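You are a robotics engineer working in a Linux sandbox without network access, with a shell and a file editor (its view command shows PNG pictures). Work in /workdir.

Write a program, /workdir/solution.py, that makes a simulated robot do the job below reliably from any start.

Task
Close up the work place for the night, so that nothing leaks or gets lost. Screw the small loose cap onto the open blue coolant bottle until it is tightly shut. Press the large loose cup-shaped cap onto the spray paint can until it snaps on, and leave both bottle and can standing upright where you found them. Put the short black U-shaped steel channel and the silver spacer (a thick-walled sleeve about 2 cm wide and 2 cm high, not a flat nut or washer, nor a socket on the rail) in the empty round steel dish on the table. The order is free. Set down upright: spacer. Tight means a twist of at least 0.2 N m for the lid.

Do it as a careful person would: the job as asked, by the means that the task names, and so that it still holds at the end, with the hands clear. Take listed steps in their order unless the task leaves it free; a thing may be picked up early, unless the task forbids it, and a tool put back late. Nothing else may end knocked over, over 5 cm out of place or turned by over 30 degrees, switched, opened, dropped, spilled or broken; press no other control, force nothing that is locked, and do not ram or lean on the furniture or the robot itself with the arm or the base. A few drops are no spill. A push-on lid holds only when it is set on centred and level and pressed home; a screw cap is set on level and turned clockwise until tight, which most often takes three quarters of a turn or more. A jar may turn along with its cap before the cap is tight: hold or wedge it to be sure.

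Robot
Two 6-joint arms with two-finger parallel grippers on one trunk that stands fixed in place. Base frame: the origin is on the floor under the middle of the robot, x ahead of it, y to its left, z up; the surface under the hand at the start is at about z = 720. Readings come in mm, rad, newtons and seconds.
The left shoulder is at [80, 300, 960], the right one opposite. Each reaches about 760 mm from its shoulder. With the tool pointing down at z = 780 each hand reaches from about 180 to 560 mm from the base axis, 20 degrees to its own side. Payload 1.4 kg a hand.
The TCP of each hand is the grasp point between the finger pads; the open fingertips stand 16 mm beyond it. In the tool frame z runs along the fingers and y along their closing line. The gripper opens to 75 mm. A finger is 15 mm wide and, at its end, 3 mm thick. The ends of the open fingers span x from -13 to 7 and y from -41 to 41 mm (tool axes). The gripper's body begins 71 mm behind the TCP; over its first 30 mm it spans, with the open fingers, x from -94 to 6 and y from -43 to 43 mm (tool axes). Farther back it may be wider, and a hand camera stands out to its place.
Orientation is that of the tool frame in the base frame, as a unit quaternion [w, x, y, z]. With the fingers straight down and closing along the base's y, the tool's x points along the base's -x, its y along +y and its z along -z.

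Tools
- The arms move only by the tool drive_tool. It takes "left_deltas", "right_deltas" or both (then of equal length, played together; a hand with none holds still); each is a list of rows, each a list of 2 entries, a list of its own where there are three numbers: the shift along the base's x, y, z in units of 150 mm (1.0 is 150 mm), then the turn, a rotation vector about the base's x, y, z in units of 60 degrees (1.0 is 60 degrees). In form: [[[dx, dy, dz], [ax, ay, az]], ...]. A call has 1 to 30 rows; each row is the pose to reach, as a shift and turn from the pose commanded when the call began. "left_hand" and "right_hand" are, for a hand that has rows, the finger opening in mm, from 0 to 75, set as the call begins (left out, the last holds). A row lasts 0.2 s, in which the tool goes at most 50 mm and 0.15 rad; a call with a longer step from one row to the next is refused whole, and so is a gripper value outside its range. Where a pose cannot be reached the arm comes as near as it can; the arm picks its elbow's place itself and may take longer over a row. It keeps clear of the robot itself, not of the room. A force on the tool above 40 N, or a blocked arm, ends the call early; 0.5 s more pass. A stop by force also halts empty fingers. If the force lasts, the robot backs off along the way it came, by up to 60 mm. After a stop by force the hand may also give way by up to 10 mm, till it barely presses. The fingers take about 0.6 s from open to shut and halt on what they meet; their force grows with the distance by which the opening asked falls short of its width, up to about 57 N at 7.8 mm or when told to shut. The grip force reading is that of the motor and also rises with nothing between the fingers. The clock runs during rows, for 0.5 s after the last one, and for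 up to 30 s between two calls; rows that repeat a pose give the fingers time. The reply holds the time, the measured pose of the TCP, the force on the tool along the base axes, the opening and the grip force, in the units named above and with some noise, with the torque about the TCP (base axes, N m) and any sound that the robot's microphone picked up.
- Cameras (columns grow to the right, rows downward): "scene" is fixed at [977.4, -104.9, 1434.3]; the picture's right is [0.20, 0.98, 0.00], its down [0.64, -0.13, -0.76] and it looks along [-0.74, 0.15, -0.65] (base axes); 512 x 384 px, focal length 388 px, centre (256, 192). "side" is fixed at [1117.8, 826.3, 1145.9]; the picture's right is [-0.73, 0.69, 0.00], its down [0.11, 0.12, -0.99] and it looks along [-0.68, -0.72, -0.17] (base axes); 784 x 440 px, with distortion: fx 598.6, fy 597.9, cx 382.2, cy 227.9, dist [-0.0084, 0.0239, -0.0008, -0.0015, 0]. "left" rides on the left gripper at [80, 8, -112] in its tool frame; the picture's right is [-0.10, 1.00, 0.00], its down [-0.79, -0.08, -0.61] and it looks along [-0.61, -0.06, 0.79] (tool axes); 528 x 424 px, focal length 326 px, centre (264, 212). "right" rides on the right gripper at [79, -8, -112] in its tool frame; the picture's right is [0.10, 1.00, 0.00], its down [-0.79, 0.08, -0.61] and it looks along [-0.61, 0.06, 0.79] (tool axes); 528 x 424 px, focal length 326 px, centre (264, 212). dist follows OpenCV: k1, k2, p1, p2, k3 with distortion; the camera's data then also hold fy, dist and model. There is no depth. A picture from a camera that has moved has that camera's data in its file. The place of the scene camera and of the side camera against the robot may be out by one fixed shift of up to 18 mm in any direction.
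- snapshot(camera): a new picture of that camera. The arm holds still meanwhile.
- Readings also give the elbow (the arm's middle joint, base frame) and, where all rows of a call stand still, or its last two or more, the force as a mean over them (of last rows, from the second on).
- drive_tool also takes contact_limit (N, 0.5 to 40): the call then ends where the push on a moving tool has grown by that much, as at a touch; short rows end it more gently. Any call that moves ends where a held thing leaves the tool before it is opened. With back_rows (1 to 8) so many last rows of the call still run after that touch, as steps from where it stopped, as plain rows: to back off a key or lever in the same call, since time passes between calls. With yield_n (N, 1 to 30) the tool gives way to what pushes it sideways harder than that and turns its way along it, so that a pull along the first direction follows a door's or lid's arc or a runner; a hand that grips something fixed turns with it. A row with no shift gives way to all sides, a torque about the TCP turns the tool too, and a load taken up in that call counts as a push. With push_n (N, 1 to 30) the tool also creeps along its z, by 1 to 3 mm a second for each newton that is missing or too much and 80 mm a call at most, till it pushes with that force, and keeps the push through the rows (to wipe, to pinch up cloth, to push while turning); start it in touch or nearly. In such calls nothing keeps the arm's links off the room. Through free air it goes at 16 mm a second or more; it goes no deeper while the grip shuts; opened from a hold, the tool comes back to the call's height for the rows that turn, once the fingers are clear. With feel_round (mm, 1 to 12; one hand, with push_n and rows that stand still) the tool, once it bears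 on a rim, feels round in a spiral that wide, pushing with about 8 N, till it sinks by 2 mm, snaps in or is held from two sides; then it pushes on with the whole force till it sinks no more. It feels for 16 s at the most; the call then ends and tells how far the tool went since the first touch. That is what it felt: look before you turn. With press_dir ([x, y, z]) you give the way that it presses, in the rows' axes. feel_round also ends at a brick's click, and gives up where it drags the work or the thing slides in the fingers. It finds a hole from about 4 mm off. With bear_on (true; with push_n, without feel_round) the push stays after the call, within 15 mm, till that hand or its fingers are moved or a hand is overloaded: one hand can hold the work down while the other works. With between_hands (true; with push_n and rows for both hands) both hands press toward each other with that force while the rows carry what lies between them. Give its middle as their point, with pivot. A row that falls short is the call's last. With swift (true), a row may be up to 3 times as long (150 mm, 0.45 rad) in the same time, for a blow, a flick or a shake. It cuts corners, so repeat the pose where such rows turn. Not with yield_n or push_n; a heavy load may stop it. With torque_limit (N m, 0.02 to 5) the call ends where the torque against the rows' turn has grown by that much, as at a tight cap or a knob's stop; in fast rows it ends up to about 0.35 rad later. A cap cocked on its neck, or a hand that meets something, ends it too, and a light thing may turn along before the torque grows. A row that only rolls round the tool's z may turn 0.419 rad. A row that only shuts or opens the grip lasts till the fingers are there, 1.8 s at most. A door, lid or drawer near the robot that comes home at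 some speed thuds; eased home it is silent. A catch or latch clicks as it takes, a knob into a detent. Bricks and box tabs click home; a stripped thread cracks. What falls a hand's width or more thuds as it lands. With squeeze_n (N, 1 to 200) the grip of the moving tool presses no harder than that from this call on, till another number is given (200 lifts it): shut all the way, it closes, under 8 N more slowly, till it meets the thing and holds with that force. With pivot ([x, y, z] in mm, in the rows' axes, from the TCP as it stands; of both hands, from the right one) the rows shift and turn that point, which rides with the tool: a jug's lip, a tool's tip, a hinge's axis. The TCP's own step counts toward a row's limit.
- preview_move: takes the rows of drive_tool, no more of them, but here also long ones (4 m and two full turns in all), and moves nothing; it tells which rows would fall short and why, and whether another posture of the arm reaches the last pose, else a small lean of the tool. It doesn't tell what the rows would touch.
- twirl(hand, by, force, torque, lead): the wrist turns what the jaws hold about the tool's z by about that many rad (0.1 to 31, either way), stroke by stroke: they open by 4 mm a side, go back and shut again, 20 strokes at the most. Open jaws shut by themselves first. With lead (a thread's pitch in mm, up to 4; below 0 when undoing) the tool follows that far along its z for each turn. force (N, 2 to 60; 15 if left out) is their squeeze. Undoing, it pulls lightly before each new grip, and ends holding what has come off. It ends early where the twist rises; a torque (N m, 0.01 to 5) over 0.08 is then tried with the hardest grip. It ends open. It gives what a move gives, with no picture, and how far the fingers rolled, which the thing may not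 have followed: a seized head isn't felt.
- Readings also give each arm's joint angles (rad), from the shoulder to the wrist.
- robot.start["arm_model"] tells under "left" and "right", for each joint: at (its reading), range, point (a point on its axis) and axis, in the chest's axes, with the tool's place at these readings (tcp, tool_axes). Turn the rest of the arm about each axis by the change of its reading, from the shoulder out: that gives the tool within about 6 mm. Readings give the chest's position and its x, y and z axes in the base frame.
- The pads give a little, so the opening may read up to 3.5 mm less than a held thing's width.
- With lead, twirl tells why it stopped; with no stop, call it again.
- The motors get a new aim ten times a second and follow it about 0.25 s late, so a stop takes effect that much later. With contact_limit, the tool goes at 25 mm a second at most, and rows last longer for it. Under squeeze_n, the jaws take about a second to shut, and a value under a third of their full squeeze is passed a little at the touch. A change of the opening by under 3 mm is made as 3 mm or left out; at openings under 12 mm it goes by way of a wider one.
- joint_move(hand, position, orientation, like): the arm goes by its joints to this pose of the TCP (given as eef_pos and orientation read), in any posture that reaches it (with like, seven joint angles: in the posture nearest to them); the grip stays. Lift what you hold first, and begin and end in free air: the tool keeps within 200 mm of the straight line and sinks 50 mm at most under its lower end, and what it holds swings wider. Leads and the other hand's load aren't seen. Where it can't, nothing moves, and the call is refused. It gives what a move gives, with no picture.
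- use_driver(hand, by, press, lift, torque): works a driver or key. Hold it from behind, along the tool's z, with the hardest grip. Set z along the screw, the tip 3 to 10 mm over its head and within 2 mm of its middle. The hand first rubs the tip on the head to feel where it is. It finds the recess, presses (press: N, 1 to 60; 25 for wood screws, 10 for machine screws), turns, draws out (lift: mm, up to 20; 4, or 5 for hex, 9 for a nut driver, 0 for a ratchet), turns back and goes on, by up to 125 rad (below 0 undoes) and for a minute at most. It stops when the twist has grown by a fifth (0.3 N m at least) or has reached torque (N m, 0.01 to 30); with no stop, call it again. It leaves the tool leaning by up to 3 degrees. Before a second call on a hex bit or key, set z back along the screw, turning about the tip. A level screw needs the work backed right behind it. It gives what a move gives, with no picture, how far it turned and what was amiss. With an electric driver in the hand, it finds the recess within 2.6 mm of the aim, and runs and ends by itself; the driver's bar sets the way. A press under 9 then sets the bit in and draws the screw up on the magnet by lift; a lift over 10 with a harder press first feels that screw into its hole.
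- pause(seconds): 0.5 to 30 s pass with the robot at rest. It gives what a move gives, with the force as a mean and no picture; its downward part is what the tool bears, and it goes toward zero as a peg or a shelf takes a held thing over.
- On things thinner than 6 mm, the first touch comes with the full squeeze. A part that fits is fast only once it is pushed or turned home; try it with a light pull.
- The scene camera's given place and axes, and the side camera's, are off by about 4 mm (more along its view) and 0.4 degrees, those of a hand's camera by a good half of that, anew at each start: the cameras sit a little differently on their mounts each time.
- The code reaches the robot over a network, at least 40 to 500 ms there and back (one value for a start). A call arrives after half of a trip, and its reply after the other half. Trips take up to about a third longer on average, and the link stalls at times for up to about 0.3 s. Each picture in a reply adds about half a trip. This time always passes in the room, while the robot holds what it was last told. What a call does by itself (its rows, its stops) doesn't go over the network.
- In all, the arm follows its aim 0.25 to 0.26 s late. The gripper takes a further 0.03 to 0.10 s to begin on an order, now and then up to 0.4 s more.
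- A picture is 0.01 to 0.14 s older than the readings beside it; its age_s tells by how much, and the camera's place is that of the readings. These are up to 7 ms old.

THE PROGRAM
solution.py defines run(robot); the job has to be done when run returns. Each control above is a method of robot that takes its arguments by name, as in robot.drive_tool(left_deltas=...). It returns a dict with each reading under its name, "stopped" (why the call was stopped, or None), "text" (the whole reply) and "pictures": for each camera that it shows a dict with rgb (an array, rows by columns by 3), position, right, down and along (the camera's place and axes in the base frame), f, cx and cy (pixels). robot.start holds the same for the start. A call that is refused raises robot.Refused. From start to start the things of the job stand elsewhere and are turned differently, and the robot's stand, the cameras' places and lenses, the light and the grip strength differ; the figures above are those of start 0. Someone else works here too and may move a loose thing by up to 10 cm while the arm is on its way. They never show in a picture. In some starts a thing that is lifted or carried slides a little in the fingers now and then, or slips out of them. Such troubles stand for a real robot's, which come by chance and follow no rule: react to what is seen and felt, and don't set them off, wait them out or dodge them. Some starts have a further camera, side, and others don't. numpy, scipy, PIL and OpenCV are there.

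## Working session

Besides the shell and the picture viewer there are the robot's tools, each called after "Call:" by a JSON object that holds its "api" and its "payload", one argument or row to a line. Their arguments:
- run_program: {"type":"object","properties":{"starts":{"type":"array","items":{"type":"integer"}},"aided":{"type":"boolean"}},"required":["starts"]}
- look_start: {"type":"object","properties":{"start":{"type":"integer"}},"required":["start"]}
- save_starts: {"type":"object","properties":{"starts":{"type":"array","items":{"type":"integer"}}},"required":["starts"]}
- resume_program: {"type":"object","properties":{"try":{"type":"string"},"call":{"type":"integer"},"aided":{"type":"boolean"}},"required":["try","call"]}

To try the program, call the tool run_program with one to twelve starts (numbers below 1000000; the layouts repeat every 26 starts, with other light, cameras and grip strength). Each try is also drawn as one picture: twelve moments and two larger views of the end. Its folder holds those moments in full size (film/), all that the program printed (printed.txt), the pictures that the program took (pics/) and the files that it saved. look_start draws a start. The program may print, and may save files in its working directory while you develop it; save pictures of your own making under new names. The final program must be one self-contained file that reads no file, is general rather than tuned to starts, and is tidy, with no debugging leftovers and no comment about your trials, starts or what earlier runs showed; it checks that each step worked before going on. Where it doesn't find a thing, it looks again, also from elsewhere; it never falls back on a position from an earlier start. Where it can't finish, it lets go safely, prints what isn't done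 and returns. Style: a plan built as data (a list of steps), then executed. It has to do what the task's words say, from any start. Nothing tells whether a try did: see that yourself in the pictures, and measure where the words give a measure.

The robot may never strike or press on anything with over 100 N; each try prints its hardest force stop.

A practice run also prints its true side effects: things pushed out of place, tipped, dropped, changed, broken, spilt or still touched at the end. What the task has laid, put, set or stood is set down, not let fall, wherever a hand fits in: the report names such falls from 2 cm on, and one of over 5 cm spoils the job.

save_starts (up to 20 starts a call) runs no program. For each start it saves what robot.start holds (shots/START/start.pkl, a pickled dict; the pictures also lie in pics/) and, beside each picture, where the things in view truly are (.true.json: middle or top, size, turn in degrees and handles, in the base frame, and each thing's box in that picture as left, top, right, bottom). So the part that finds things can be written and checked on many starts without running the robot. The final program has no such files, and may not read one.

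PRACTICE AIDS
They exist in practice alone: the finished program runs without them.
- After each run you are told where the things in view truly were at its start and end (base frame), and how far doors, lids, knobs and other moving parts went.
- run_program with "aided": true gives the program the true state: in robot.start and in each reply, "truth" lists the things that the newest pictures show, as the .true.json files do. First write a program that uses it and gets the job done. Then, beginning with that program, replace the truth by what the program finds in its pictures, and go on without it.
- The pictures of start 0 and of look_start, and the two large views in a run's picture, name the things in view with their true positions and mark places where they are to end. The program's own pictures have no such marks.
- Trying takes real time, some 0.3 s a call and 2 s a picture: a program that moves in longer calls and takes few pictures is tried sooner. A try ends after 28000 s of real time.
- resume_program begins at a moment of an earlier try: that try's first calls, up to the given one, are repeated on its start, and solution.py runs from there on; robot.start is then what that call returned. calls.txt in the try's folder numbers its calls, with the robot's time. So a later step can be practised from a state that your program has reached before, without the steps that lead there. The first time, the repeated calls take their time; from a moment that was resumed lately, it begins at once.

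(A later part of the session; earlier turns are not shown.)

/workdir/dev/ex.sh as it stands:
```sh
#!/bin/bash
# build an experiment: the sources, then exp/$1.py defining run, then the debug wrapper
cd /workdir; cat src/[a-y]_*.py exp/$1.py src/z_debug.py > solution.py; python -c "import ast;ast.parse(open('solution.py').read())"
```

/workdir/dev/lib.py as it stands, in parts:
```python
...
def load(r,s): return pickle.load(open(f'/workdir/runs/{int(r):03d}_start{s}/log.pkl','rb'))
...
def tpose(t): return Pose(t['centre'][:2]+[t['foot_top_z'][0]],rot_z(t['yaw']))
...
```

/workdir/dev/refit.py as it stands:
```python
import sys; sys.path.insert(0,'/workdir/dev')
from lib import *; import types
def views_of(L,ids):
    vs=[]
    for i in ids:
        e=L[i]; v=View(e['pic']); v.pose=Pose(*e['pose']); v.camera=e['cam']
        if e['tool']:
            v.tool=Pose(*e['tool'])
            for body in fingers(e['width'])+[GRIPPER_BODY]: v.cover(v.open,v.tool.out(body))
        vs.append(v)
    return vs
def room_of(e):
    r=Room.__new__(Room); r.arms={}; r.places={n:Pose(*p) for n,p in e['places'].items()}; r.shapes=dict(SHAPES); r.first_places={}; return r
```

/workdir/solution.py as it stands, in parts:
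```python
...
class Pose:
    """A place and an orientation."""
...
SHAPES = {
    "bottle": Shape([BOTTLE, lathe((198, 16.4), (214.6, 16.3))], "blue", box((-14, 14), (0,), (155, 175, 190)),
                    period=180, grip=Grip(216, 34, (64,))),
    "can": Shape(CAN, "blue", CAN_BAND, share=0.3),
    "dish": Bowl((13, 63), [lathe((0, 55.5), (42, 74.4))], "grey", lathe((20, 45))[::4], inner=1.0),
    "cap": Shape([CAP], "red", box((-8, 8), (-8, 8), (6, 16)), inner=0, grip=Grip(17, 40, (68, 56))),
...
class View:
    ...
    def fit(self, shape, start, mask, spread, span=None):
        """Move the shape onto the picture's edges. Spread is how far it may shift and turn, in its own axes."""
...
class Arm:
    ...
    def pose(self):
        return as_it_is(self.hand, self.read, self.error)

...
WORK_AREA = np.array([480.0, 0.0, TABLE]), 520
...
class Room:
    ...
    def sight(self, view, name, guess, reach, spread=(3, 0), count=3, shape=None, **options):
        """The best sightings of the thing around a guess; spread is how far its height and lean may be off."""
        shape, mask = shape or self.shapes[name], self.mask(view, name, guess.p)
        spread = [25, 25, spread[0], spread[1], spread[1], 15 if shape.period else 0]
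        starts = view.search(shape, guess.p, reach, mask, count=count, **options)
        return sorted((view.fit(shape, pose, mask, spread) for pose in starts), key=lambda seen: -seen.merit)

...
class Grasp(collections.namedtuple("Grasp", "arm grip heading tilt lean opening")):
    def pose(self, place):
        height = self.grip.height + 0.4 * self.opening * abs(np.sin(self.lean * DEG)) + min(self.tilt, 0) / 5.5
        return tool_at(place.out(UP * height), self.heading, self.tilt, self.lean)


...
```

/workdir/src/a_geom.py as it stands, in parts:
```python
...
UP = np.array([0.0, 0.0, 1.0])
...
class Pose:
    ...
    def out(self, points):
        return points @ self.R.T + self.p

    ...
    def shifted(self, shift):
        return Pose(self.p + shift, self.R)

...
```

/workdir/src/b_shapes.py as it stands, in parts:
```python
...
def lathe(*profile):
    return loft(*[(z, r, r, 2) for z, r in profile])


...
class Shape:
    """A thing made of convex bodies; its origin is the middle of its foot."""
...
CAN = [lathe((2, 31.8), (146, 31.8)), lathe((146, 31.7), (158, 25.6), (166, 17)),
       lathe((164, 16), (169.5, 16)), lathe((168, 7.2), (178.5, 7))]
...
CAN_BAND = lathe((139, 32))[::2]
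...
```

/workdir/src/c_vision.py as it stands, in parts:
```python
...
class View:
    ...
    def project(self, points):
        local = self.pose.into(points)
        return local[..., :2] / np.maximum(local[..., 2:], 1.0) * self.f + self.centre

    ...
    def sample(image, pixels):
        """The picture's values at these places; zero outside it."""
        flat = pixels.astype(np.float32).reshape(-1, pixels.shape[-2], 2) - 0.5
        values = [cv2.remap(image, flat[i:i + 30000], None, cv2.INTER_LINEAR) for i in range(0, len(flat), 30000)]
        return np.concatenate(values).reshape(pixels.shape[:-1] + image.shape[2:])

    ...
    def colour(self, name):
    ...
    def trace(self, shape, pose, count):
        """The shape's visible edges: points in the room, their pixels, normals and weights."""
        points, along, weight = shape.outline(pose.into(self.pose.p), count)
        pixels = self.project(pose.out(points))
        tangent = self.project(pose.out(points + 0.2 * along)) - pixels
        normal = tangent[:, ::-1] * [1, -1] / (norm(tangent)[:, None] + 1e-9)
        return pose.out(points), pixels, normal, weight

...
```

Call:
{"api": "run_program", "payload": {
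  "starts": [116,117,118,119,120,121,122,123,124,125,126,127]
}}

```text
start 116: the program ran to its end; ended at 679 s after 297 calls; force stops 0; side effects: none; picture: runs/046_start116/film.png
truly, at the start (base frame, mm): coolant bottle middle [479.0, 306.0, 831.0], turned 96.0 degrees; spray can middle [393.0, -129.0, 809.0], turned -130.0 degrees; steel channel middle [345.0, 63.0, 733.0], turned 29.0 degrees; dish top [529.0, 36.0, 734.0], turned 15.0 degrees; steel spacer middle [401.0, -40.0, 730.0], turned 115.0 degrees; lid middle [520.0, -220.0, 746.0], turned -90.0 degrees; cross screwdriver middle [615.0, -400.0, 735.0], turned -86.0 degrees; flat screwdriver middle [665.0, -420.0, 735.0], turned -83.0 degrees; nut middle [595.0, 510.0, 724.0], turned -90.0 degrees; socket middle [612.0, 586.0, 742.0], turned -90.0 degrees; socket middle [612.0, 619.0, 742.0], turned -90.0 degrees; nut middle [601.0, 482.0, 724.0], turned -65.0 degrees; socket middle [612.0, 652.0, 742.0], turned -90.0 degrees; nut middle [607.0, 454.0, 724.0], turned -40.0 degrees; socket middle [612.0, 685.0, 742.0], turned -90.0 degrees; socket middle [612.0, 718.0, 742.0], turned -90.0 degrees
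truly, at the end (base frame, mm): coolant bottle middle [470.0, 310.0, 831.0], turned 90.0 degrees; spray can middle [393.0, -129.0, 809.0], turned -130.0 degrees; steel channel middle [548.0, 27.0, 747.0], turned 60.0 degrees; dish top [529.0, 36.0, 734.0], turned 15.0 degrees; steel spacer middle [515.0, 59.0, 744.0], turned 179.0 degrees; lid middle [470.0, 310.0, 935.0], turned 55.0 degrees; lid middle [393.0, -129.0, 893.0], turned -74.0 degrees; washer middle [600.0, 290.0, 721.0], turned -90.0 degrees; washer middle [600.0, 350.0, 721.0], turned -90.0 degrees; washer middle [608.0, 320.0, 721.0], turned -90.0 degrees; cross screwdriver middle [615.0, -400.0, 735.0], turned -86.0 degrees
truly, parts that move: pliers handle turns from 0 (shut) to 28 (open) degrees: 0 at the start, 0 to 0 on the way, 0 at the end
Trouble in trying to put the channel in the dish: stopped in row 6 (left hand): the held thing left the tool; the commanded pose is now the measured one.
The cap is tight: the turning hand reads 0.60 N m, the holding hand 0.38.
All is done.

start 117: the program ran to its end; ended at 514 s after 260 calls; force stops 0; side effects: none; picture: runs/046_start117/film.png
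truly, at the start (base frame, mm): coolant bottle middle [456.0, 276.0, 831.0], turned 108.0 degrees; spray can middle [359.0, -58.0, 809.0], turned -100.0 degrees; steel channel middle [409.0, 39.0, 733.0], turned -97.0 degrees; dish top [548.0, 121.0, 734.0], turned -178.0 degrees; steel spacer middle [404.0, 131.0, 730.0], turned 40.0 degrees; lid middle [520.0, -170.0, 746.0], turned -90.0 degrees; cross screwdriver middle [615.0, -350.0, 735.0], turned -86.0 degrees; lid middle [540.0, 250.0, 731.0], turned -90.0 degrees; flat screwdriver middle [665.0, -370.0, 735.0], turned -83.0 degrees; steel parts dish middle [548.0, 121.0, 741.0], turned -178.0 degrees; washer middle [600.0, 340.0, 721.0], turned -90.0 degrees; washer middle [608.0, 370.0, 721.0], turned -90.0 degrees; washer middle [600.0, 400.0, 721.0], turned -90.0 degrees; insulating tape middle [625.0, -535.0, 729.0], turned -90.0 degrees; sponge middle [750.0, -280.0, 736.0]; nut middle [607.0, 504.0, 724.0], turned -40.0 degrees
truly, at the end (base frame, mm): coolant bottle middle [456.0, 275.0, 831.0], turned 114.0 degrees; spray can middle [359.0, -58.0, 809.0], turned -100.0 degrees; steel channel middle [563.0, 117.0, 747.0], turned -108.0 degrees; dish top [548.0, 121.0, 734.0], turned -178.0 degrees; steel spacer middle [517.0, 134.0, 744.0], turned 46.0 degrees; lid middle [456.0, 275.0, 935.0], turned 170.0 degrees; lid middle [359.0, -58.0, 893.0], turned -67.0 degrees; steel parts dish middle [548.0, 121.0, 741.0], turned -178.0 degrees; washer middle [600.0, 340.0, 721.0], turned -90.0 degrees; cross screwdriver middle [615.0, -350.0, 735.0], turned -86.0 degrees; washer middle [600.0, 400.0, 721.0], turned -90.0 degrees; washer middle [608.0, 370.0, 721.0], turned -90.0 degrees
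truly, parts that move: pliers handle turns from 0 (shut) to 28 (open) degrees: 0 at the start, 0 to 0 on the way, 0 at the end
The cap is tight: the turning hand reads 0.76 N m, the holding hand 0.58.
All is done.

start 118: the program ran to its end; ended at 416 s after 215 calls; force stops 0; side effects: none; picture: runs/046_start118/film.png
truly, at the start (base frame, mm): coolant bottle middle [508.0, 254.0, 831.0], turned 25.0 degrees; spray can middle [414.0, -262.0, 809.0], turned -114.0 degrees; steel channel middle [408.0, -50.0, 733.0], turned 89.0 degrees; dish top [574.0, -81.0, 734.0], turned 26.0 degrees; steel spacer middle [515.0, 122.0, 730.0], turned -50.0 degrees; lid middle [570.0, -270.0, 746.0], turned -90.0 degrees; lid middle [590.0, 150.0, 731.0], turned -90.0 degrees; steel parts dish middle [574.0, -81.0, 741.0], turned 26.0 degrees; washer middle [650.0, 300.0, 721.0], turned -90.0 degrees; washer middle [650.0, 240.0, 721.0], turned -90.0 degrees; washer middle [658.0, 270.0, 721.0], turned -90.0 degrees; nut middle [657.0, 404.0, 724.0], turned -40.0 degrees; nut middle [651.0, 432.0, 724.0], turned -65.0 degrees; nut middle [645.0, 460.0, 724.0], turned -90.0 degrees; cross screwdriver middle [665.0, -450.0, 735.0], turned -86.0 degrees
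truly, at the end (base frame, mm): coolant bottle middle [511.0, 253.0, 832.0], turned 24.0 degrees; spray can middle [414.0, -262.0, 809.0], turned -114.0 degrees; steel channel middle [592.0, -77.0, 747.0], turned 113.0 degrees; dish top [574.0, -81.0, 734.0], turned 26.0 degrees; steel spacer middle [549.0, -80.0, 744.0], turned -70.0 degrees; lid middle [414.0, -262.0, 893.0], turned -132.0 degrees; lid middle [510.0, 253.0, 936.0], turned 9.0 degrees
truly, parts that move: pliers handle turns from 0 (shut) to 28 (open) degrees: 0 at the start, 0 to 0 on the way, 0 at the end
The cap is tight: the turning hand reads 0.63 N m, the holding hand 0.54.
All is done.

start 119: the program ran to its end; ended at 471 s after 220 calls; force stops 0; side effects: none; picture: runs/046_start119/film.png
truly, at the start (base frame, mm): coolant bottle middle [430.0, 171.0, 831.0], turned 94.0 degrees; spray can middle [473.0, -341.0, 809.0], turned -166.0 degrees; steel channel middle [456.0, -199.0, 733.0], turned 97.0 degrees; dish top [598.0, -97.0, 734.0], turned -179.0 degrees; steel spacer middle [478.0, -5.0, 730.0], turned -11.0 degrees; lid middle [570.0, -270.0, 746.0], turned -90.0 degrees; lid middle [590.0, 150.0, 731.0], turned -90.0 degrees; washer middle [650.0, 300.0, 721.0], turned -90.0 degrees; washer middle [650.0, 240.0, 721.0], turned -90.0 degrees; washer middle [658.0, 270.0, 721.0], turned -90.0 degrees; nut middle [657.0, 404.0, 724.0], turned -40.0 degrees; steel parts dish middle [598.0, -97.0, 741.0], turned -179.0 degrees; nut middle [651.0, 432.0, 724.0], turned -65.0 degrees; cross screwdriver middle [665.0, -450.0, 735.0], turned -86.0 degrees; socket middle [662.0, 536.0, 742.0], turned -90.0 degrees; flat screwdriver middle [715.0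, -470.0, 735.0], turned -83.0 degrees
truly, at the end (base frame, mm): coolant bottle middle [432.0, 171.0, 831.0], turned 92.0 degrees; spray can middle [473.0, -342.0, 809.0], turned -165.0 degrees; steel channel middle [616.0, -90.0, 747.0], turned 111.0 degrees; dish top [598.0, -97.0, 734.0], turned -179.0 degrees; steel spacer middle [574.0, -109.0, 744.0], turned -18.0 degrees; lid middle [432.0, 171.0, 935.0], turned 86.0 degrees; lid middle [473.0, -342.0, 893.0], turned -84.0 degrees
truly, parts that move: pliers handle turns from 0 (shut) to 28 (open) degrees: 0 at the start, 0 to 0 on the way, 0 at the end
The cap is tight: the turning hand reads 0.75 N m, the holding hand 0.50.
All is done.

start 120: the program ran to its end; ended at 591 s after 266 calls; force stops 0; side effects: none; picture: runs/046_start120/film.png
truly, at the start (base frame, mm): coolant bottle middle [453.0, 162.0, 831.0], turned -131.0 degrees; spray can middle [452.0, -268.0, 809.0], turned 166.0 degrees; steel channel middle [396.0, -141.0, 733.0], turned -94.0 degrees; dish top [602.0, -52.0, 734.0], turned 168.0 degrees; steel spacer middle [399.0, 55.0, 730.0], turned -96.0 degrees; lid middle [570.0, -270.0, 746.0], turned -90.0 degrees; lid middle [590.0, 150.0, 731.0], turned -90.0 degrees; washer middle [650.0, 300.0, 721.0], turned -90.0 degrees; washer middle [650.0, 240.0, 721.0], turned -90.0 degrees; washer middle [658.0, 270.0, 721.0], turned -90.0 degrees; nut middle [657.0, 404.0, 724.0], turned -40.0 degrees; nut middle [651.0, 432.0, 724.0], turned -65.0 degrees; nut middle [645.0, 460.0, 724.0], turned -90.0 degrees; cross screwdriver middle [665.0, -450.0, 735.0], turned -86.0 degrees; steel parts dish middle [602.0, -52.0, 741.0], turned 168.0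 degrees; socket middle [662.0, 536.0, 742.0], turned -90.0 degrees
truly, at the end (base frame, mm): coolant bottle middle [453.0, 163.0, 832.0], turned -131.0 degrees; spray can middle [452.0, -268.0, 809.0], turned 166.0 degrees; steel channel middle [621.0, -44.0, 747.0], turned -66.0 degrees; dish top [602.0, -52.0, 734.0], turned 168.0 degrees; steel spacer middle [576.0, -68.0, 744.0], turned -133.0 degrees; lid middle [452.0, -268.0, 893.0], turned -134.0 degrees; lid middle [453.0, 163.0, 936.0], turned 72.0 degrees
truly, parts that move: pliers handle turns from 0 (shut) to 28 (open) degrees: 0 at the start, 0 to 0 on the way, 0 at the end
The cap is tight: the turning hand reads 0.61 N m, the holding hand 0.43.
All is done.

start 121: the program ran to its end; ended at 439 s after 225 calls; force stops 0; side effects: none; picture: runs/046_start121/film.png
truly, at the start (base frame, mm): coolant bottle middle [460.0, 249.0, 831.0], turned -137.0 degrees; spray can middle [445.0, -255.0, 809.0], turned -59.0 degrees; steel channel middle [399.0, -23.0, 733.0], turned 63.0 degrees; dish top [585.0, -66.0, 734.0], turned -116.0 degrees; steel spacer middle [521.0, 120.0, 730.0], turned 164.0 degrees; lid middle [570.0, -220.0, 746.0], turned -90.0 degrees; cross screwdriver middle [665.0, -400.0, 735.0], turned -86.0 degrees; lid middle [590.0, 200.0, 731.0], turned -90.0 degrees; steel parts dish middle [585.0, -66.0, 741.0], turned -116.0 degrees; flat screwdriver middle [715.0, -420.0, 735.0], turned -83.0 degrees; washer middle [650.0, 290.0, 721.0], turned -90.0 degrees; washer middle [650.0, 350.0, 721.0], turned -90.0 degrees; washer middle [658.0, 320.0, 721.0], turned -90.0 degrees; nut middle [657.0, 454.0, 724.0], turned -40.0 degrees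; nut middle [651.0, 482.0, 724.0], turned -65.0 degrees; insulating tape middle [675.0, -585.0, 729.0], turned -90.0 degrees
truly, at the end (base frame, mm): coolant bottle middle [463.0, 247.0, 831.0], turned -135.0 degrees; spray can middle [447.0, -255.0, 809.0], turned -59.0 degrees; steel channel middle [603.0, -59.0, 747.0], turned 113.0 degrees; dish top [585.0, -66.0, 734.0], turned -116.0 degrees; steel spacer middle [546.0, -72.0, 744.0], turned 145.0 degrees; lid middle [463.0, 247.0, 935.0], turned -30.0 degrees; lid middle [447.0, -255.0, 893.0], turned -48.0 degrees
truly, parts that move: pliers handle turns from 0 (shut) to 28 (open) degrees: 0 at the start, 0 to 0 on the way, 0 at the end
The cap is tight: the turning hand reads 0.62 N m, the holding hand 0.47.
All is done.

start 122: the program ran to its end; ended at 542 s after 263 calls; force stops 0; side effects: none; picture: runs/046_start122/film.png
truly, at the start (base frame, mm): coolant bottle middle [465.0, 278.0, 831.0], turned -84.0 degrees; spray can middle [400.0, -287.0, 809.0], turned 119.0 degrees; steel channel middle [331.0, -156.0, 733.0], turned 49.0 degrees; dish top [550.0, 5.0, 734.0], turned -32.0 degrees; steel spacer middle [420.0, 161.0, 730.0], turned -158.0 degrees; lid middle [540.0, 200.0, 731.0], turned -90.0 degrees; washer middle [600.0, 290.0, 721.0], turned -90.0 degrees; washer middle [600.0, 350.0, 721.0], turned -90.0 degrees; lid middle [520.0, -220.0, 746.0], turned -90.0 degrees; washer middle [608.0, 320.0, 721.0], turned -90.0 degrees; nut middle [607.0, 454.0, 724.0], turned -40.0 degrees; nut middle [601.0, 482.0, 724.0], turned -65.0 degrees; nut middle [595.0, 510.0, 724.0], turned -90.0 degrees; cross screwdriver middle [615.0, -400.0, 735.0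], turned -86.0 degrees; steel parts dish middle [550.0, 5.0, 741.0], turned -32.0 degrees; hex key middle [730.0, 430.0, 722.0], turned -140.0 degrees
truly, at the end (base frame, mm): coolant bottle middle [463.0, 281.0, 831.0], turned -82.0 degrees; spray can middle [401.0, -287.0, 809.0], turned 119.0 degrees; steel channel middle [572.0, -3.0, 747.0], turned 59.0 degrees; dish top [550.0, 5.0, 734.0], turned -32.0 degrees; steel spacer middle [532.0, 15.0, 744.0], turned 101.0 degrees; lid middle [401.0, -287.0, 893.0], turned -68.0 degrees; lid middle [463.0, 281.0, 935.0], turned 49.0 degrees; washer middle [600.0, 290.0, 721.0], turned -90.0 degrees; washer middle [600.0, 350.0, 721.0], turned -90.0 degrees; washer middle [608.0, 320.0, 721.0], turned -90.0 degrees; cross screwdriver middle [615.0, -400.0, 735.0], turned -86.0 degrees
truly, parts that move: pliers handle turns from 0 (shut) to 28 (open) degrees: 0 at the start, 0 to 0 on the way, 0 at the end
The cap is tight: the turning hand reads 0.70 N m, the holding hand 0.60.
All is done.

start 123: the program ran to its end; ended at 525 s after 238 calls; force stops 0; side effects: none; picture: runs/046_start123/film.png
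truly, at the start (base frame, mm): coolant bottle middle [428.0, 225.0, 831.0], turned -78.0 degrees; spray can middle [404.0, -205.0, 809.0], turned -132.0 degrees; steel channel middle [398.0, -45.0, 733.0], turned -44.0 degrees; dish top [566.0, -93.0, 734.0], turned -148.0 degrees; steel spacer middle [396.0, 64.0, 730.0], turned -148.0 degrees; lid middle [570.0, -270.0, 746.0], turned -90.0 degrees; steel parts dish middle [566.0, -93.0, 741.0], turned -148.0 degrees; cross screwdriver middle [665.0, -450.0, 735.0], turned -86.0 degrees; lid middle [590.0, 150.0, 731.0], turned -90.0 degrees; washer middle [650.0, 300.0, 721.0], turned -90.0 degrees; flat screwdriver middle [715.0, -470.0, 735.0], turned -83.0 degrees; washer middle [650.0, 240.0, 721.0], turned -90.0 degrees; washer middle [658.0, 270.0, 721.0], turned -90.0 degrees; nut middle [657.0, 404.0, 724.0], turned -40.0 degrees; nut middle [651.0, 432.0, 724.0], turned -65.0 degrees; nut middle [645.0, 460.0, 724.0], turned -90.0 degrees
truly, at the end (base frame, mm): coolant bottle middle [431.0, 226.0, 831.0], turned -81.0 degrees; spray can middle [404.0, -205.0, 809.0], turned -132.0 degrees; steel channel middle [587.0, -84.0, 747.0], turned -68.0 degrees; dish top [566.0, -93.0, 734.0], turned -148.0 degrees; steel spacer middle [541.0, -102.0, 744.0], turned -178.0 degrees; lid middle [431.0, 226.0, 935.0], turned 93.0 degrees; lid middle [404.0, -205.0, 893.0], turned -90.0 degrees
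truly, parts that move: pliers handle turns from 0 (shut) to 28 (open) degrees: 0 at the start, 0 to 0 on the way, 0 at the end
The cap is tight: the turning hand reads 0.62 N m, the holding hand 0.41.
All is done.

start 124: the program ran to its end; ended at 571 s after 292 calls; force stops 0; side effects: spacer tipped; picture: runs/046_start124/film.png
truly, at the start (base frame, mm): coolant bottle middle [441.0, 142.0, 831.0], turned -92.0 degrees; spray can middle [432.0, -278.0, 809.0], turned -83.0 degrees; steel channel middle [362.0, 6.0, 733.0], turned 149.0 degrees; dish top [534.0, -36.0, 734.0], turned 162.0 degrees; steel spacer middle [367.0, 151.0, 730.0], turned 18.0 degrees; lid middle [540.0, 200.0, 731.0], turned -90.0 degrees; washer middle [600.0, 290.0, 721.0], turned -90.0 degrees; lid middle [520.0, -220.0, 746.0], turned -90.0 degrees; washer middle [600.0, 350.0, 721.0], turned -90.0 degrees; washer middle [608.0, 320.0, 721.0], turned -90.0 degrees; nut middle [607.0, 454.0, 724.0], turned -40.0 degrees; nut middle [601.0, 482.0, 724.0], turned -65.0 degrees; nut middle [595.0, 510.0, 724.0], turned -90.0 degrees; cross screwdriver middle [615.0, -400.0, 735.0], turned -86.0 degrees; steel parts dish middle [534.0, -36.0, 741.0], turned 162.0 degrees; hex key middle [730.0, 430.0, 722.0], turned -140.0 degrees
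truly, at the end (base frame, mm): coolant bottle middle [445.0, 144.0, 832.0], turned -92.0 degrees; spray can middle [431.0, -279.0, 809.0], turned -82.0 degrees; steel channel middle [552.0, -27.0, 747.0], turned 119.0 degrees; dish top [534.0, -36.0, 734.0], turned 162.0 degrees; steel spacer middle [501.0, -56.0, 744.0], turned -50.0 degrees; lid middle [431.0, -279.0, 893.0], turned -67.0 degrees; lid middle [445.0, 144.0, 936.0], turned -70.0 degrees; washer middle [600.0, 290.0, 721.0], turned -90.0 degrees; washer middle [600.0, 350.0, 721.0], turned -90.0 degrees; washer middle [608.0, 320.0, 721.0], turned -90.0 degrees; cross screwdriver middle [615.0, -400.0, 735.0], turned -86.0 degrees
truly, parts that move: pliers handle turns from 0 (shut) to 28 (open) degrees: 0 at the start, 0 to 0 on the way, 0 at the end
Trouble in trying to stand the spacer in the dish: stopped in row 10 (left hand): the held thing left the tool; the commanded pose is now the measured one.
The cap is tight: the turning hand reads 0.74 N m, the holding hand 0.53.
All is done.

start 125: the program ran to its end; ended at 597 s after 287 calls; force stops 0; side effects: none; picture: runs/046_start125/film.png
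truly, at the start (base frame, mm): coolant bottle middle [488.0, 273.0, 831.0], turned 104.0 degrees; spray can middle [480.0, -309.0, 809.0], turned 174.0 degrees; steel channel middle [534.0, -144.0, 733.0], turned 86.0 degrees; dish top [561.0, 34.0, 734.0], turned 1.0 degrees; steel spacer middle [395.0, -50.0, 730.0], turned 120.0 degrees; lid middle [570.0, -220.0, 746.0], turned -90.0 degrees; cross screwdriver middle [665.0, -400.0, 735.0], turned -86.0 degrees; lid middle [590.0, 200.0, 731.0], turned -90.0 degrees; flat screwdriver middle [715.0, -420.0, 735.0], turned -83.0 degrees; washer middle [650.0, 290.0, 721.0], turned -90.0 degrees; washer middle [650.0, 350.0, 721.0], turned -90.0 degrees; washer middle [658.0, 320.0, 721.0], turned -90.0 degrees; steel parts dish middle [561.0, 34.0, 741.0], turned 1.0 degrees; nut middle [657.0, 454.0, 724.0], turned -40.0 degrees; nut middle [651.0, 482.0, 724.0], turned -65.0 degrees; nut middle [645.0, 510.0, 724.0], turned -90.0 degrees
truly, at the end (base frame, mm): coolant bottle middle [485.0, 272.0, 832.0], turned 101.0 degrees; spray can middle [480.0, -309.0, 809.0], turned 174.0 degrees; steel channel middle [575.0, 48.0, 747.0], turned 123.0 degrees; dish top [561.0, 34.0, 734.0], turned 1.0 degrees; steel spacer middle [554.0, 12.0, 744.0], turned 164.0 degrees; lid middle [485.0, 272.0, 936.0], turned 45.0 degrees; lid middle [480.0, -309.0, 893.0], turned -85.0 degrees
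truly, parts that move: pliers handle turns from 0 (shut) to 28 (open) degrees: 0 at the start, 0 to 0 on the way, 0 at the end
The cap is tight: the turning hand reads 0.68 N m, the holding hand 0.46.
All is done.

start 126: the program ran to its end; ended at 460 s after 222 calls; force stops 0; side effects: none; picture: runs/046_start126/film.png
truly, at the start (base frame, mm): coolant bottle middle [413.0, 250.0, 831.0], turned -113.0 degrees; spray can middle [431.0, -187.0, 809.0], turned 89.0 degrees; steel channel middle [463.0, -73.0, 733.0], turned 74.0 degrees; dish top [598.0, 12.0, 734.0], turned 93.0 degrees; steel spacer middle [428.0, 123.0, 730.0], turned -77.0 degrees; lid middle [590.0, 200.0, 731.0], turned -90.0 degrees; washer middle [650.0, 290.0, 721.0], turned -90.0 degrees; washer middle [650.0, 350.0, 721.0], turned -90.0 degrees; washer middle [658.0, 320.0, 721.0], turned -90.0 degrees; lid middle [570.0, -220.0, 746.0], turned -90.0 degrees; nut middle [657.0, 454.0, 724.0], turned -40.0 degrees; nut middle [651.0, 482.0, 724.0], turned -65.0 degrees; nut middle [645.0, 510.0, 724.0], turned -90.0 degrees; cross screwdriver middle [665.0, -400.0, 735.0], turned -86.0 degrees; steel parts dish middle [598.0, 12.0, 741.0], turned 93.0 degrees; hex key middle [780.0, 430.0, 722.0], turned -140.0 degrees
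truly, at the end (base frame, mm): coolant bottle middle [419.0, 249.0, 832.0], turned -109.0 degrees; spray can middle [431.0, -187.0, 809.0], turned 89.0 degrees; steel channel middle [618.0, 8.0, 747.0], turned 62.0 degrees; dish top [601.0, 15.0, 734.0], turned 88.0 degrees; steel spacer middle [573.0, -5.0, 744.0], turned -112.0 degrees; lid middle [419.0, 249.0, 936.0], turned 17.0 degrees; lid middle [431.0, -187.0, 893.0], turned -112.0 degrees
truly, parts that move: pliers handle turns from 0 (shut) to 28 (open) degrees: 0 at the start, 0 to 0 on the way, 0 at the end
The cap is tight: the turning hand reads 0.78 N m, the holding hand 0.62.
All is done.

start 127: the program ran to its end; ended at 912 s after 457 calls; force stops 0; side effects: none; picture: runs/046_start127/film.png
truly, at the start (base frame, mm): coolant bottle middle [409.0, 241.0, 831.0], turned 179.0 degrees; spray can middle [420.0, -309.0, 809.0], turned 98.0 degrees; steel channel middle [396.0, -88.0, 733.0], turned 56.0 degrees; dish top [606.0, -41.0, 734.0], turned 3.0 degrees; steel spacer middle [479.0, -11.0, 730.0], turned -39.0 degrees; washer middle [650.0, 300.0, 721.0], turned -90.0 degrees; lid middle [590.0, 150.0, 731.0], turned -90.0 degrees; washer middle [658.0, 270.0, 721.0], turned -90.0 degrees; washer middle [650.0, 240.0, 721.0], turned -90.0 degrees; nut middle [657.0, 404.0, 724.0], turned -40.0 degrees; nut middle [651.0, 432.0, 724.0], turned -65.0 degrees; nut middle [645.0, 460.0, 724.0], turned -90.0 degrees; lid middle [570.0, -270.0, 746.0], turned -90.0 degrees; socket middle [662.0, 536.0, 742.0], turned -90.0 degrees; hex key middle [780.0, 380.0, 722.0], turned -140.0 degrees; socket middle [662.0, 569.0, 742.0], turned -90.0 degrees
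truly, at the end (base frame, mm): coolant bottle middle [407.0, 247.0, 831.0], turned -179.0 degrees; spray can middle [420.0, -309.0, 809.0], turned 98.0 degrees; steel channel middle [622.0, -34.0, 747.0], turned 116.0 degrees; dish top [606.0, -41.0, 734.0], turned 3.0 degrees; steel spacer middle [573.0, -57.0, 744.0], turned -47.0 degrees; lid middle [407.0, 247.0, 935.0], turned -17.0 degrees; lid middle [570.0, -270.0, 746.0], turned -90.0 degrees
truly, parts that move: pliers handle turns from 0 (shut) to 28 (open) degrees: 0 at the start, 0 to 0 on the way, 0 at the end
Trouble in trying to press the cup onto the can: the can is nowhere to be seen.
Trouble in trying to press the cup onto the can: the can is nowhere to be seen.
Trouble in trying to press the cup onto the can: the can is nowhere to be seen.
Trouble in trying to press the cup onto the can: the can is nowhere to be seen.
The cap is tight: the turning hand reads 0.74 N m, the holding hand 0.57.
Trouble in trying to see that bottle and can stand: the can is nowhere to be seen.
Trouble in trying to see that bottle and can stand: the can is nowhere to be seen.
Trouble in trying to see that bottle and can stand: the can is nowhere to be seen.
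Trouble in trying to see that bottle and can stand: the can is nowhere to be seen.
Not done: press the cup onto the can; see that bottle and can stand.
```

```bash
cd /workdir; ls runs/046_start127/pics | grep png | head -12 | tr '\n' ' '; python - <<'EOF'
import cv2,numpy as np,glob
fs=sorted(glob.glob('runs/046_start127/pics/*.png'))
fs=[f for f in fs if int(f.split('/')[-1][:3])>0][:7]
ims=[]
for f in fs[3:]:
    im=cv2.resize(cv2.imread(f),(528,400)); cv2.putText(im,f.split('/')[-1],(3,15),0,.5,(0,255,255),1); ims.append(im)
cv2.imwrite('v/a.png',np.vstack([np.hstack(ims[:2]),np.hstack(ims[2:4])]))
EOF
```

```text
000_left.png 000_right.png 000_scene.png 000_side.png 006_left.png 009_left.png 011_left.png 014_right.png 016_right.png 019_right.png 020_scene.png 021_scene.png 
```

View /workdir/v/a.png

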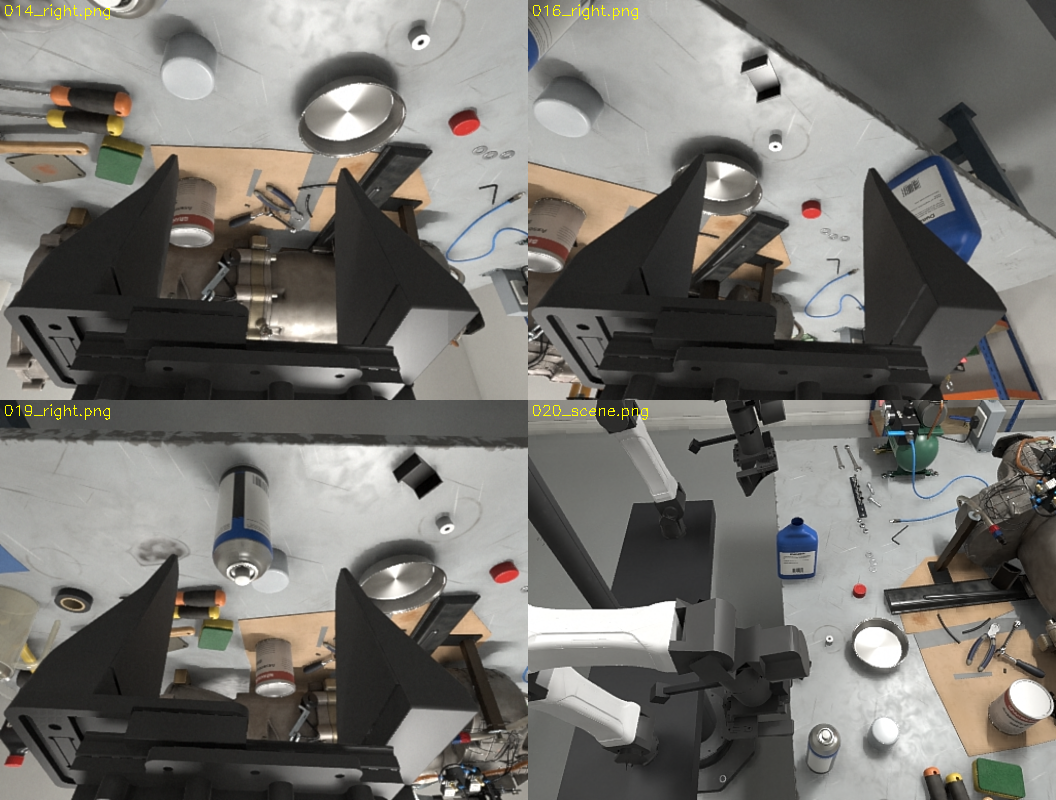

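View /workdir/runs/046_start124/film.png

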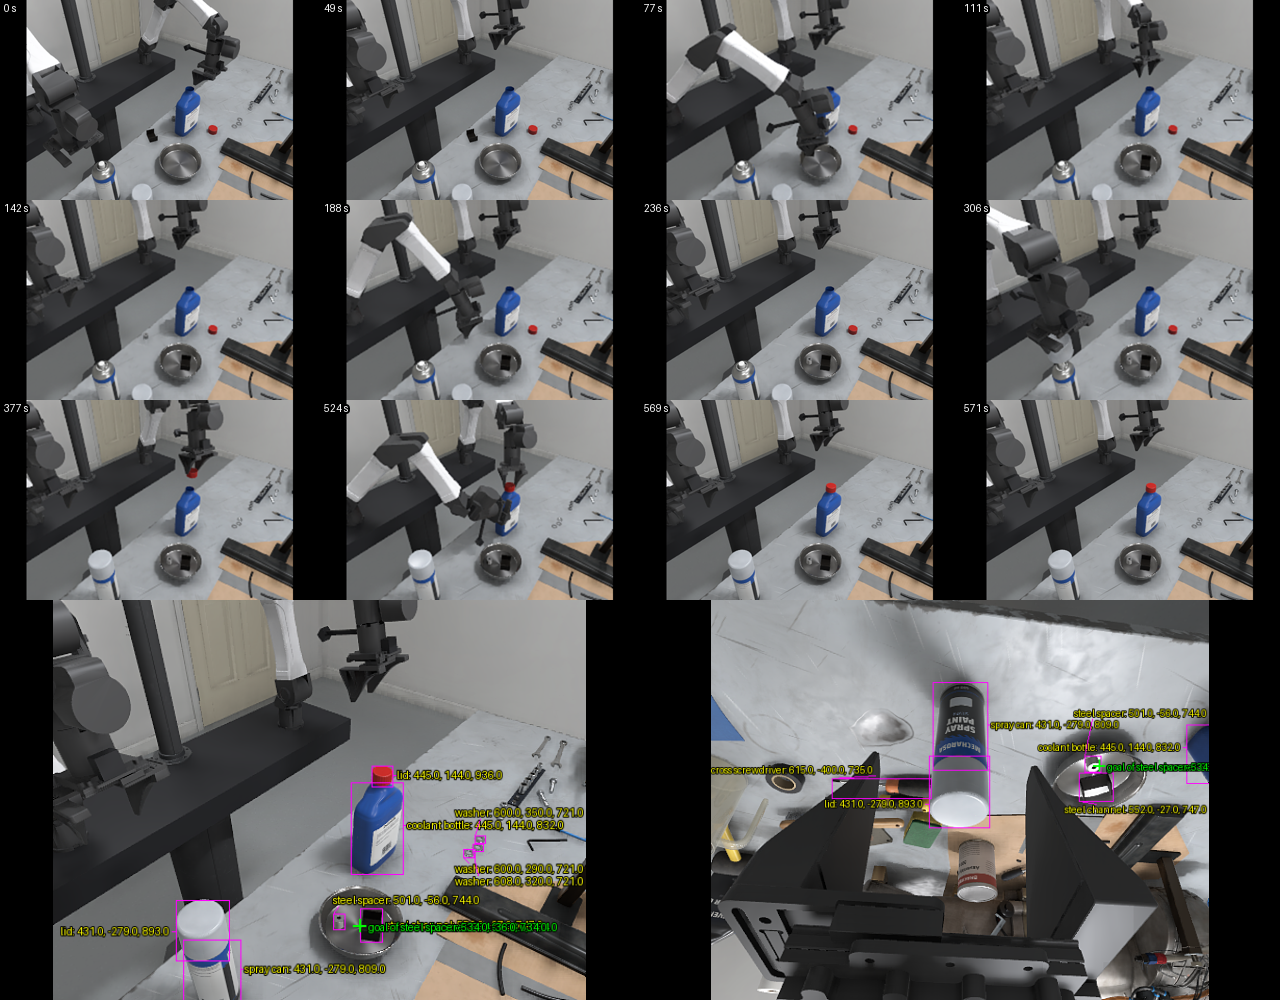

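```bash
cd /workdir; cat > exp/surv.py <<'EOF'

PLAN=[PLAN[0]]
EOF
dev/ex.sh surv
```

```text
(no output)
```

Call:
{"api": "run_program", "payload": {
  "starts": [127],
  "aided": true
}}

```text
start 127: the program ran to its end; ended at 47 s after 17 calls; force stops 0; side effects: none; picture: runs/047_start127/film.png
truly, at the start (base frame, mm): coolant bottle middle [409.0, 241.0, 831.0], turned 179.0 degrees; spray can middle [420.0, -309.0, 809.0], turned 98.0 degrees; steel channel middle [396.0, -88.0, 733.0], turned 56.0 degrees; dish top [606.0, -41.0, 734.0], turned 3.0 degrees; steel spacer middle [479.0, -11.0, 730.0], turned -39.0 degrees; washer middle [650.0, 300.0, 721.0], turned -90.0 degrees; lid middle [590.0, 150.0, 731.0], turned -90.0 degrees; washer middle [658.0, 270.0, 721.0], turned -90.0 degrees; washer middle [650.0, 240.0, 721.0], turned -90.0 degrees; nut middle [657.0, 404.0, 724.0], turned -40.0 degrees; nut middle [651.0, 432.0, 724.0], turned -65.0 degrees; nut middle [645.0, 460.0, 724.0], turned -90.0 degrees; lid middle [570.0, -270.0, 746.0], turned -90.0 degrees; socket middle [662.0, 536.0, 742.0], turned -90.0 degrees; hex key middle [780.0, 380.0, 722.0], turned -140.0 degrees; socket middle [662.0, 569.0, 742.0], turned -90.0 degrees
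truly, at the end (base frame, mm): coolant bottle middle [409.0, 241.0, 831.0], turned 179.0 degrees; spray can middle [420.0, -309.0, 809.0], turned 98.0 degrees; steel channel middle [396.0, -88.0, 733.0], turned 56.0 degrees; dish top [606.0, -41.0, 734.0], turned 3.0 degrees; steel spacer middle [479.0, -11.0, 730.0], turned -39.0 degrees; lid middle [570.0, -270.0, 746.0], turned -90.0 degrees; lid middle [590.0, 150.0, 731.0], turned -90.0 degrees
```

```bash
cd /workdir; cp dev/final_2.py solution.py; cat runs/047_start127/out.txt; cat > dev/t127.py <<'EOF'
from refit import *
L=load(47,127); ids=list(range(7)); vs=views_of(L,ids); T=tpose(L[7]['truth']['can'])
room=room_of(L[7]); print({n:p.p for n,p in room.places.items()}, T.p)
for v in vs:
    ss=room.sight(v,'can',Pose(WORK_AREA[0]),WORK_AREA[1],count=6)
    f=v.fit(SHAPES['can'],T,v.open,[25,25,3,0,0,0])
    print(v.camera,[(s.pose.p[:2].round().tolist(),round(float(s.merit),2)) for s in ss[:3]],'at truth',f.pose.p,round(f.quality,2),round(f.shown,2))
EOF
cd dev; python t127.py; ls
```

```text
25s#16 survey [0.9 0.4 3.  1.  1.9 5.2] [ 2.5 -2.2 -4.2 -0.1  0.6  4.7] bottle[406 244] can[ 420 -310] cap[588 152] channel[395 -89] cup[ 570 -268] dish[604 -40] spacer[478 -10]
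All is done.
25s#17 end; cpu 21
{'bottle': array([405.6, 243.7, 720. ]), 'can': array([ 420.3, -310.4,  720. ]), 'cap': array([588. , 152.3, 720. ]), 'channel': array([394.6, -89. , 720. ]), 'cup': array([ 569.9, -268.3,  720. ]), 'dish': array([604. , -39.6, 720. ]), 'spacer': array([477.5, -10.4, 720. ])} [ 420. -309.  720.]
left [([444.0, 243.0], 0.33), ([845.0, 377.0], 0.33), ([816.0, 369.0], 0.3)] at truth [ 420. -309.  720.] 0.0 0.0
left [([403.0, -345.0], 0.53), ([393.0, -309.0], 0.45), ([462.0, 232.0], 0.38)] at truth [ 419.8 -302.   719.9] 0.11 0.18
left [([375.0, 241.0], 0.54), ([376.0, 240.0], 0.53), ([438.0, 208.0], 0.22)] at truth [ 420. -309.  720.] 0.0 0.0
right [([732.0, 159.0], 0.15)] at truth [ 423.4 -309.6  720.1] 0.05 0.23
right [([355.0, 197.0], 0.47), ([365.0, 208.0], 0.45), ([379.0, 208.0], 0.41)] at truth [ 418.8 -309.3  720. ] 0.15 0.21
right [([412.0, -312.0], 0.54), ([401.0, -325.0], 0.2), ([416.0, -299.0], 0.2)] at truth [ 412.6 -312.   719.5] 0.43 1.0
scene [([442.0, 288.0], 0.33), ([436.0, 251.0], 0.29), ([384.0, 288.0], 0.28)] at truth [ 417.6 -301.7  719.7] 0.05 1.0
__pycache__
ba0.py
ba1.py
base.py
cal.py
cr.py
ed.py
ex.sh
final_1.py
final_2.py
idp.py
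junk.py
junk2.py
kin.py
kq.py
lay.py
lib.py
lietest.py
mk.sh
mont.py
neckstat.py
o.sh
ov.py
overtest.py
plantest.py
plot.py
refit.py
selfc.py
selfc2.py
sum.sh
t1.py
t127.py
true16.pkl
vf.py
vl.py
vm.py
```

```bash
cd /workdir/dev; cat > t127b.py <<'EOF'
from refit import *
L=load(47,127); e=L[7]; v=views_of(L,[7])[0]; T=tpose(e['truth']['can']); sh=SHAPES['can']
nog=Shape(CAN,'any',CAN_BAND)
f=max((v.fit(nog,T.shifted([dx,dy,0]),v.open,[25,25,3,0,0,0]) for dx in (-6,0,6) for dy in (-6,0,6)),key=lambda s:s.quality)
print(f.pose.p,f.quality, v.pose.p)
px=v.project(f.pose.out(sh.spots)); print(v.sample(v.colour('blue'),px[None])[0].round(2))
for z in range(118,150,3): print(z, v.sample(v.colour('blue'),v.project(f.pose.out(lathe((z,32))[::2]))[None])[0].mean().round(2),end='; ')
rgb=e['pic']['rgb']; c=v.project(f.pose.out(UP*90)).astype(int); k=6
sub=rgb[c[1]-35:c[1]+35,c[0]-35:c[0]+35]; a=cv2.resize(sub,None,fx=k,fy=k,interpolation=cv2.INTER_CUBIC); b=a.copy()
for u in px: cv2.circle(b,tuple(((u-(c-35))*k).astype(int).tolist()),2,(255,0,0),-1)
for u in v.trace(sh,f.pose,70)[1]: cv2.circle(b,tuple(((u-(c-35))*k).astype(int).tolist()),1,(0,255,0),-1)
cv2.imwrite('/workdir/v/a.png',np.hstack([a,b])[...,::-1])
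EOF
python t127b.py
```

```text
[ 416.7 -312.2  720. ] 0.8613995454674503 [ 333.4 -545.  1643.4]
[0.  0.  0.  0.  0.  0.1 0.4 0.4 0.3 0.1 0.  0.  0.  0.  0.  0. ]
118 0.0; 121 0.0; 124 0.01; 127 0.01; 130 0.02; 133 0.03; 136 0.06; 139 0.08; 142 0.08; 145 0.08; 148 0.05; 
```

View /workdir/v/a.png

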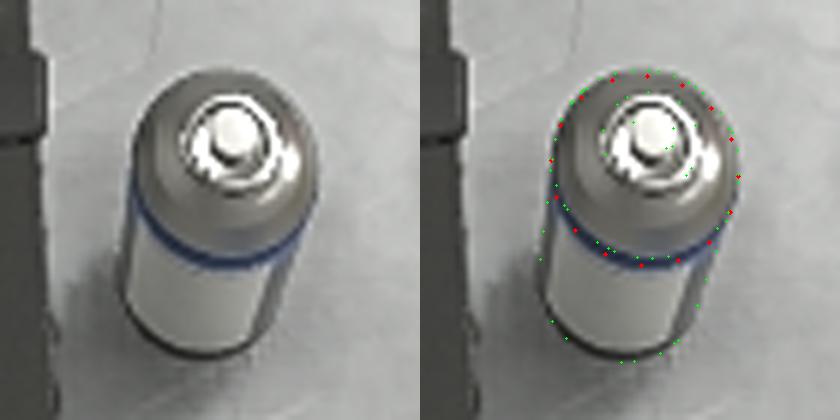

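Call:
{"api": "save_starts", "payload": {
  "starts": [200,201,202,203,204,205,206,207,208,209,210,211,212,213,214,215,216,217,218,219]
}}

```text
shots/200: start.pkl, pics/000_scene.true.json, pics/000_right.true.json, pics/000_left.true.json, pics/000_side.true.json
shots/201: start.pkl, pics/000_scene.true.json, pics/000_right.true.json, pics/000_left.true.json, pics/000_side.true.json
shots/202: start.pkl, pics/000_scene.true.json, pics/000_right.true.json, pics/000_left.true.json, pics/000_side.true.json
shots/203: start.pkl, pics/000_scene.true.json, pics/000_right.true.json, pics/000_left.true.json, pics/000_side.true.json
shots/204: start.pkl, pics/000_scene.true.json, pics/000_right.true.json, pics/000_left.true.json, pics/000_side.true.json
shots/205: start.pkl, pics/000_scene.true.json, pics/000_right.true.json, pics/000_left.true.json, pics/000_side.true.json
shots/206: start.pkl, pics/000_scene.true.json, pics/000_right.true.json, pics/000_left.true.json, pics/000_side.true.json
shots/207: start.pkl, pics/000_scene.true.json, pics/000_right.true.json, pics/000_left.true.json, pics/000_side.true.json
shots/208: start.pkl, pics/000_scene.true.json, pics/000_right.true.json, pics/000_left.true.json, pics/000_side.true.json
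shots/209: start.pkl, pics/000_scene.true.json, pics/000_right.true.json, pics/000_left.true.json, pics/000_side.true.json
shots/210: start.pkl, pics/000_scene.true.json, pics/000_right.true.json, pics/000_left.true.json, pics/000_side.true.json
shots/211: start.pkl, pics/000_scene.true.json, pics/000_right.true.json, pics/000_left.true.json, pics/000_side.true.json
shots/212: start.pkl, pics/000_scene.true.json, pics/000_right.true.json, pics/000_left.true.json, pics/000_side.true.json
shots/213: start.pkl, pics/000_scene.true.json, pics/000_right.true.json, pics/000_left.true.json, pics/000_side.true.json
shots/214: start.pkl, pics/000_scene.true.json, pics/000_right.true.json, pics/000_left.true.json, pics/000_side.true.json
shots/215: start.pkl, pics/000_scene.true.json, pics/000_right.true.json, pics/000_left.true.json, pics/000_side.true.json
shots/216: start.pkl, pics/000_scene.true.json, pics/000_right.true.json, pics/000_left.true.json, pics/000_side.true.json
shots/217: start.pkl, pics/000_scene.true.json, pics/000_right.true.json, pics/000_left.true.json, pics/000_side.true.json
shots/218: start.pkl, pics/000_scene.true.json, pics/000_right.true.json, pics/000_left.true.json, pics/000_side.true.json
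shots/219: start.pkl, pics/000_scene.true.json, pics/000_right.true.json, pics/000_left.true.json, pics/000_side.true.json
```

Call:
{"api": "save_starts", "payload": {
  "starts": [220,221,222,223,224,225,226,227,228,229,230,231,232,233,234,235,236,237,238,239]
}}

```text
shots/220: start.pkl, pics/000_scene.true.json, pics/000_right.true.json, pics/000_left.true.json, pics/000_side.true.json
shots/221: start.pkl, pics/000_scene.true.json, pics/000_right.true.json, pics/000_left.true.json, pics/000_side.true.json
shots/222: start.pkl, pics/000_scene.true.json, pics/000_right.true.json, pics/000_left.true.json, pics/000_side.true.json
shots/223: start.pkl, pics/000_scene.true.json, pics/000_right.true.json, pics/000_left.true.json, pics/000_side.true.json
shots/224: start.pkl, pics/000_scene.true.json, pics/000_right.true.json, pics/000_left.true.json, pics/000_side.true.json
shots/225: start.pkl, pics/000_scene.true.json, pics/000_right.true.json, pics/000_left.true.json, pics/000_side.true.json
shots/226: start.pkl, pics/000_scene.true.json, pics/000_right.true.json, pics/000_left.true.json, pics/000_side.true.json
shots/227: start.pkl, pics/000_scene.true.json, pics/000_right.true.json, pics/000_left.true.json, pics/000_side.true.json
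shots/228: start.pkl, pics/000_scene.true.json, pics/000_right.true.json, pics/000_left.true.json, pics/000_side.true.json
shots/229: start.pkl, pics/000_scene.true.json, pics/000_right.true.json, pics/000_left.true.json, pics/000_side.true.json
shots/230: start.pkl, pics/000_scene.true.json, pics/000_right.true.json, pics/000_left.true.json, pics/000_side.true.json
shots/231: start.pkl, pics/000_scene.true.json, pics/000_right.true.json, pics/000_left.true.json, pics/000_side.true.json
shots/232: start.pkl, pics/000_scene.true.json, pics/000_right.true.json, pics/000_left.true.json, pics/000_side.true.json
shots/233: start.pkl, pics/000_scene.true.json, pics/000_right.true.json, pics/000_left.true.json, pics/000_side.true.json
shots/234: start.pkl, pics/000_scene.true.json, pics/000_right.true.json, pics/000_left.true.json, pics/000_side.true.json
shots/235: start.pkl, pics/000_scene.true.json, pics/000_right.true.json, pics/000_left.true.json, pics/000_side.true.json
shots/236: start.pkl, pics/000_scene.true.json, pics/000_right.true.json, pics/000_left.true.json, pics/000_side.true.json
shots/237: start.pkl, pics/000_scene.true.json, pics/000_right.true.json, pics/000_left.true.json, pics/000_side.true.json
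shots/238: start.pkl, pics/000_scene.true.json, pics/000_right.true.json, pics/000_left.true.json, pics/000_side.true.json
shots/239: start.pkl, pics/000_scene.true.json, pics/000_right.true.json, pics/000_left.true.json, pics/000_side.true.json
```

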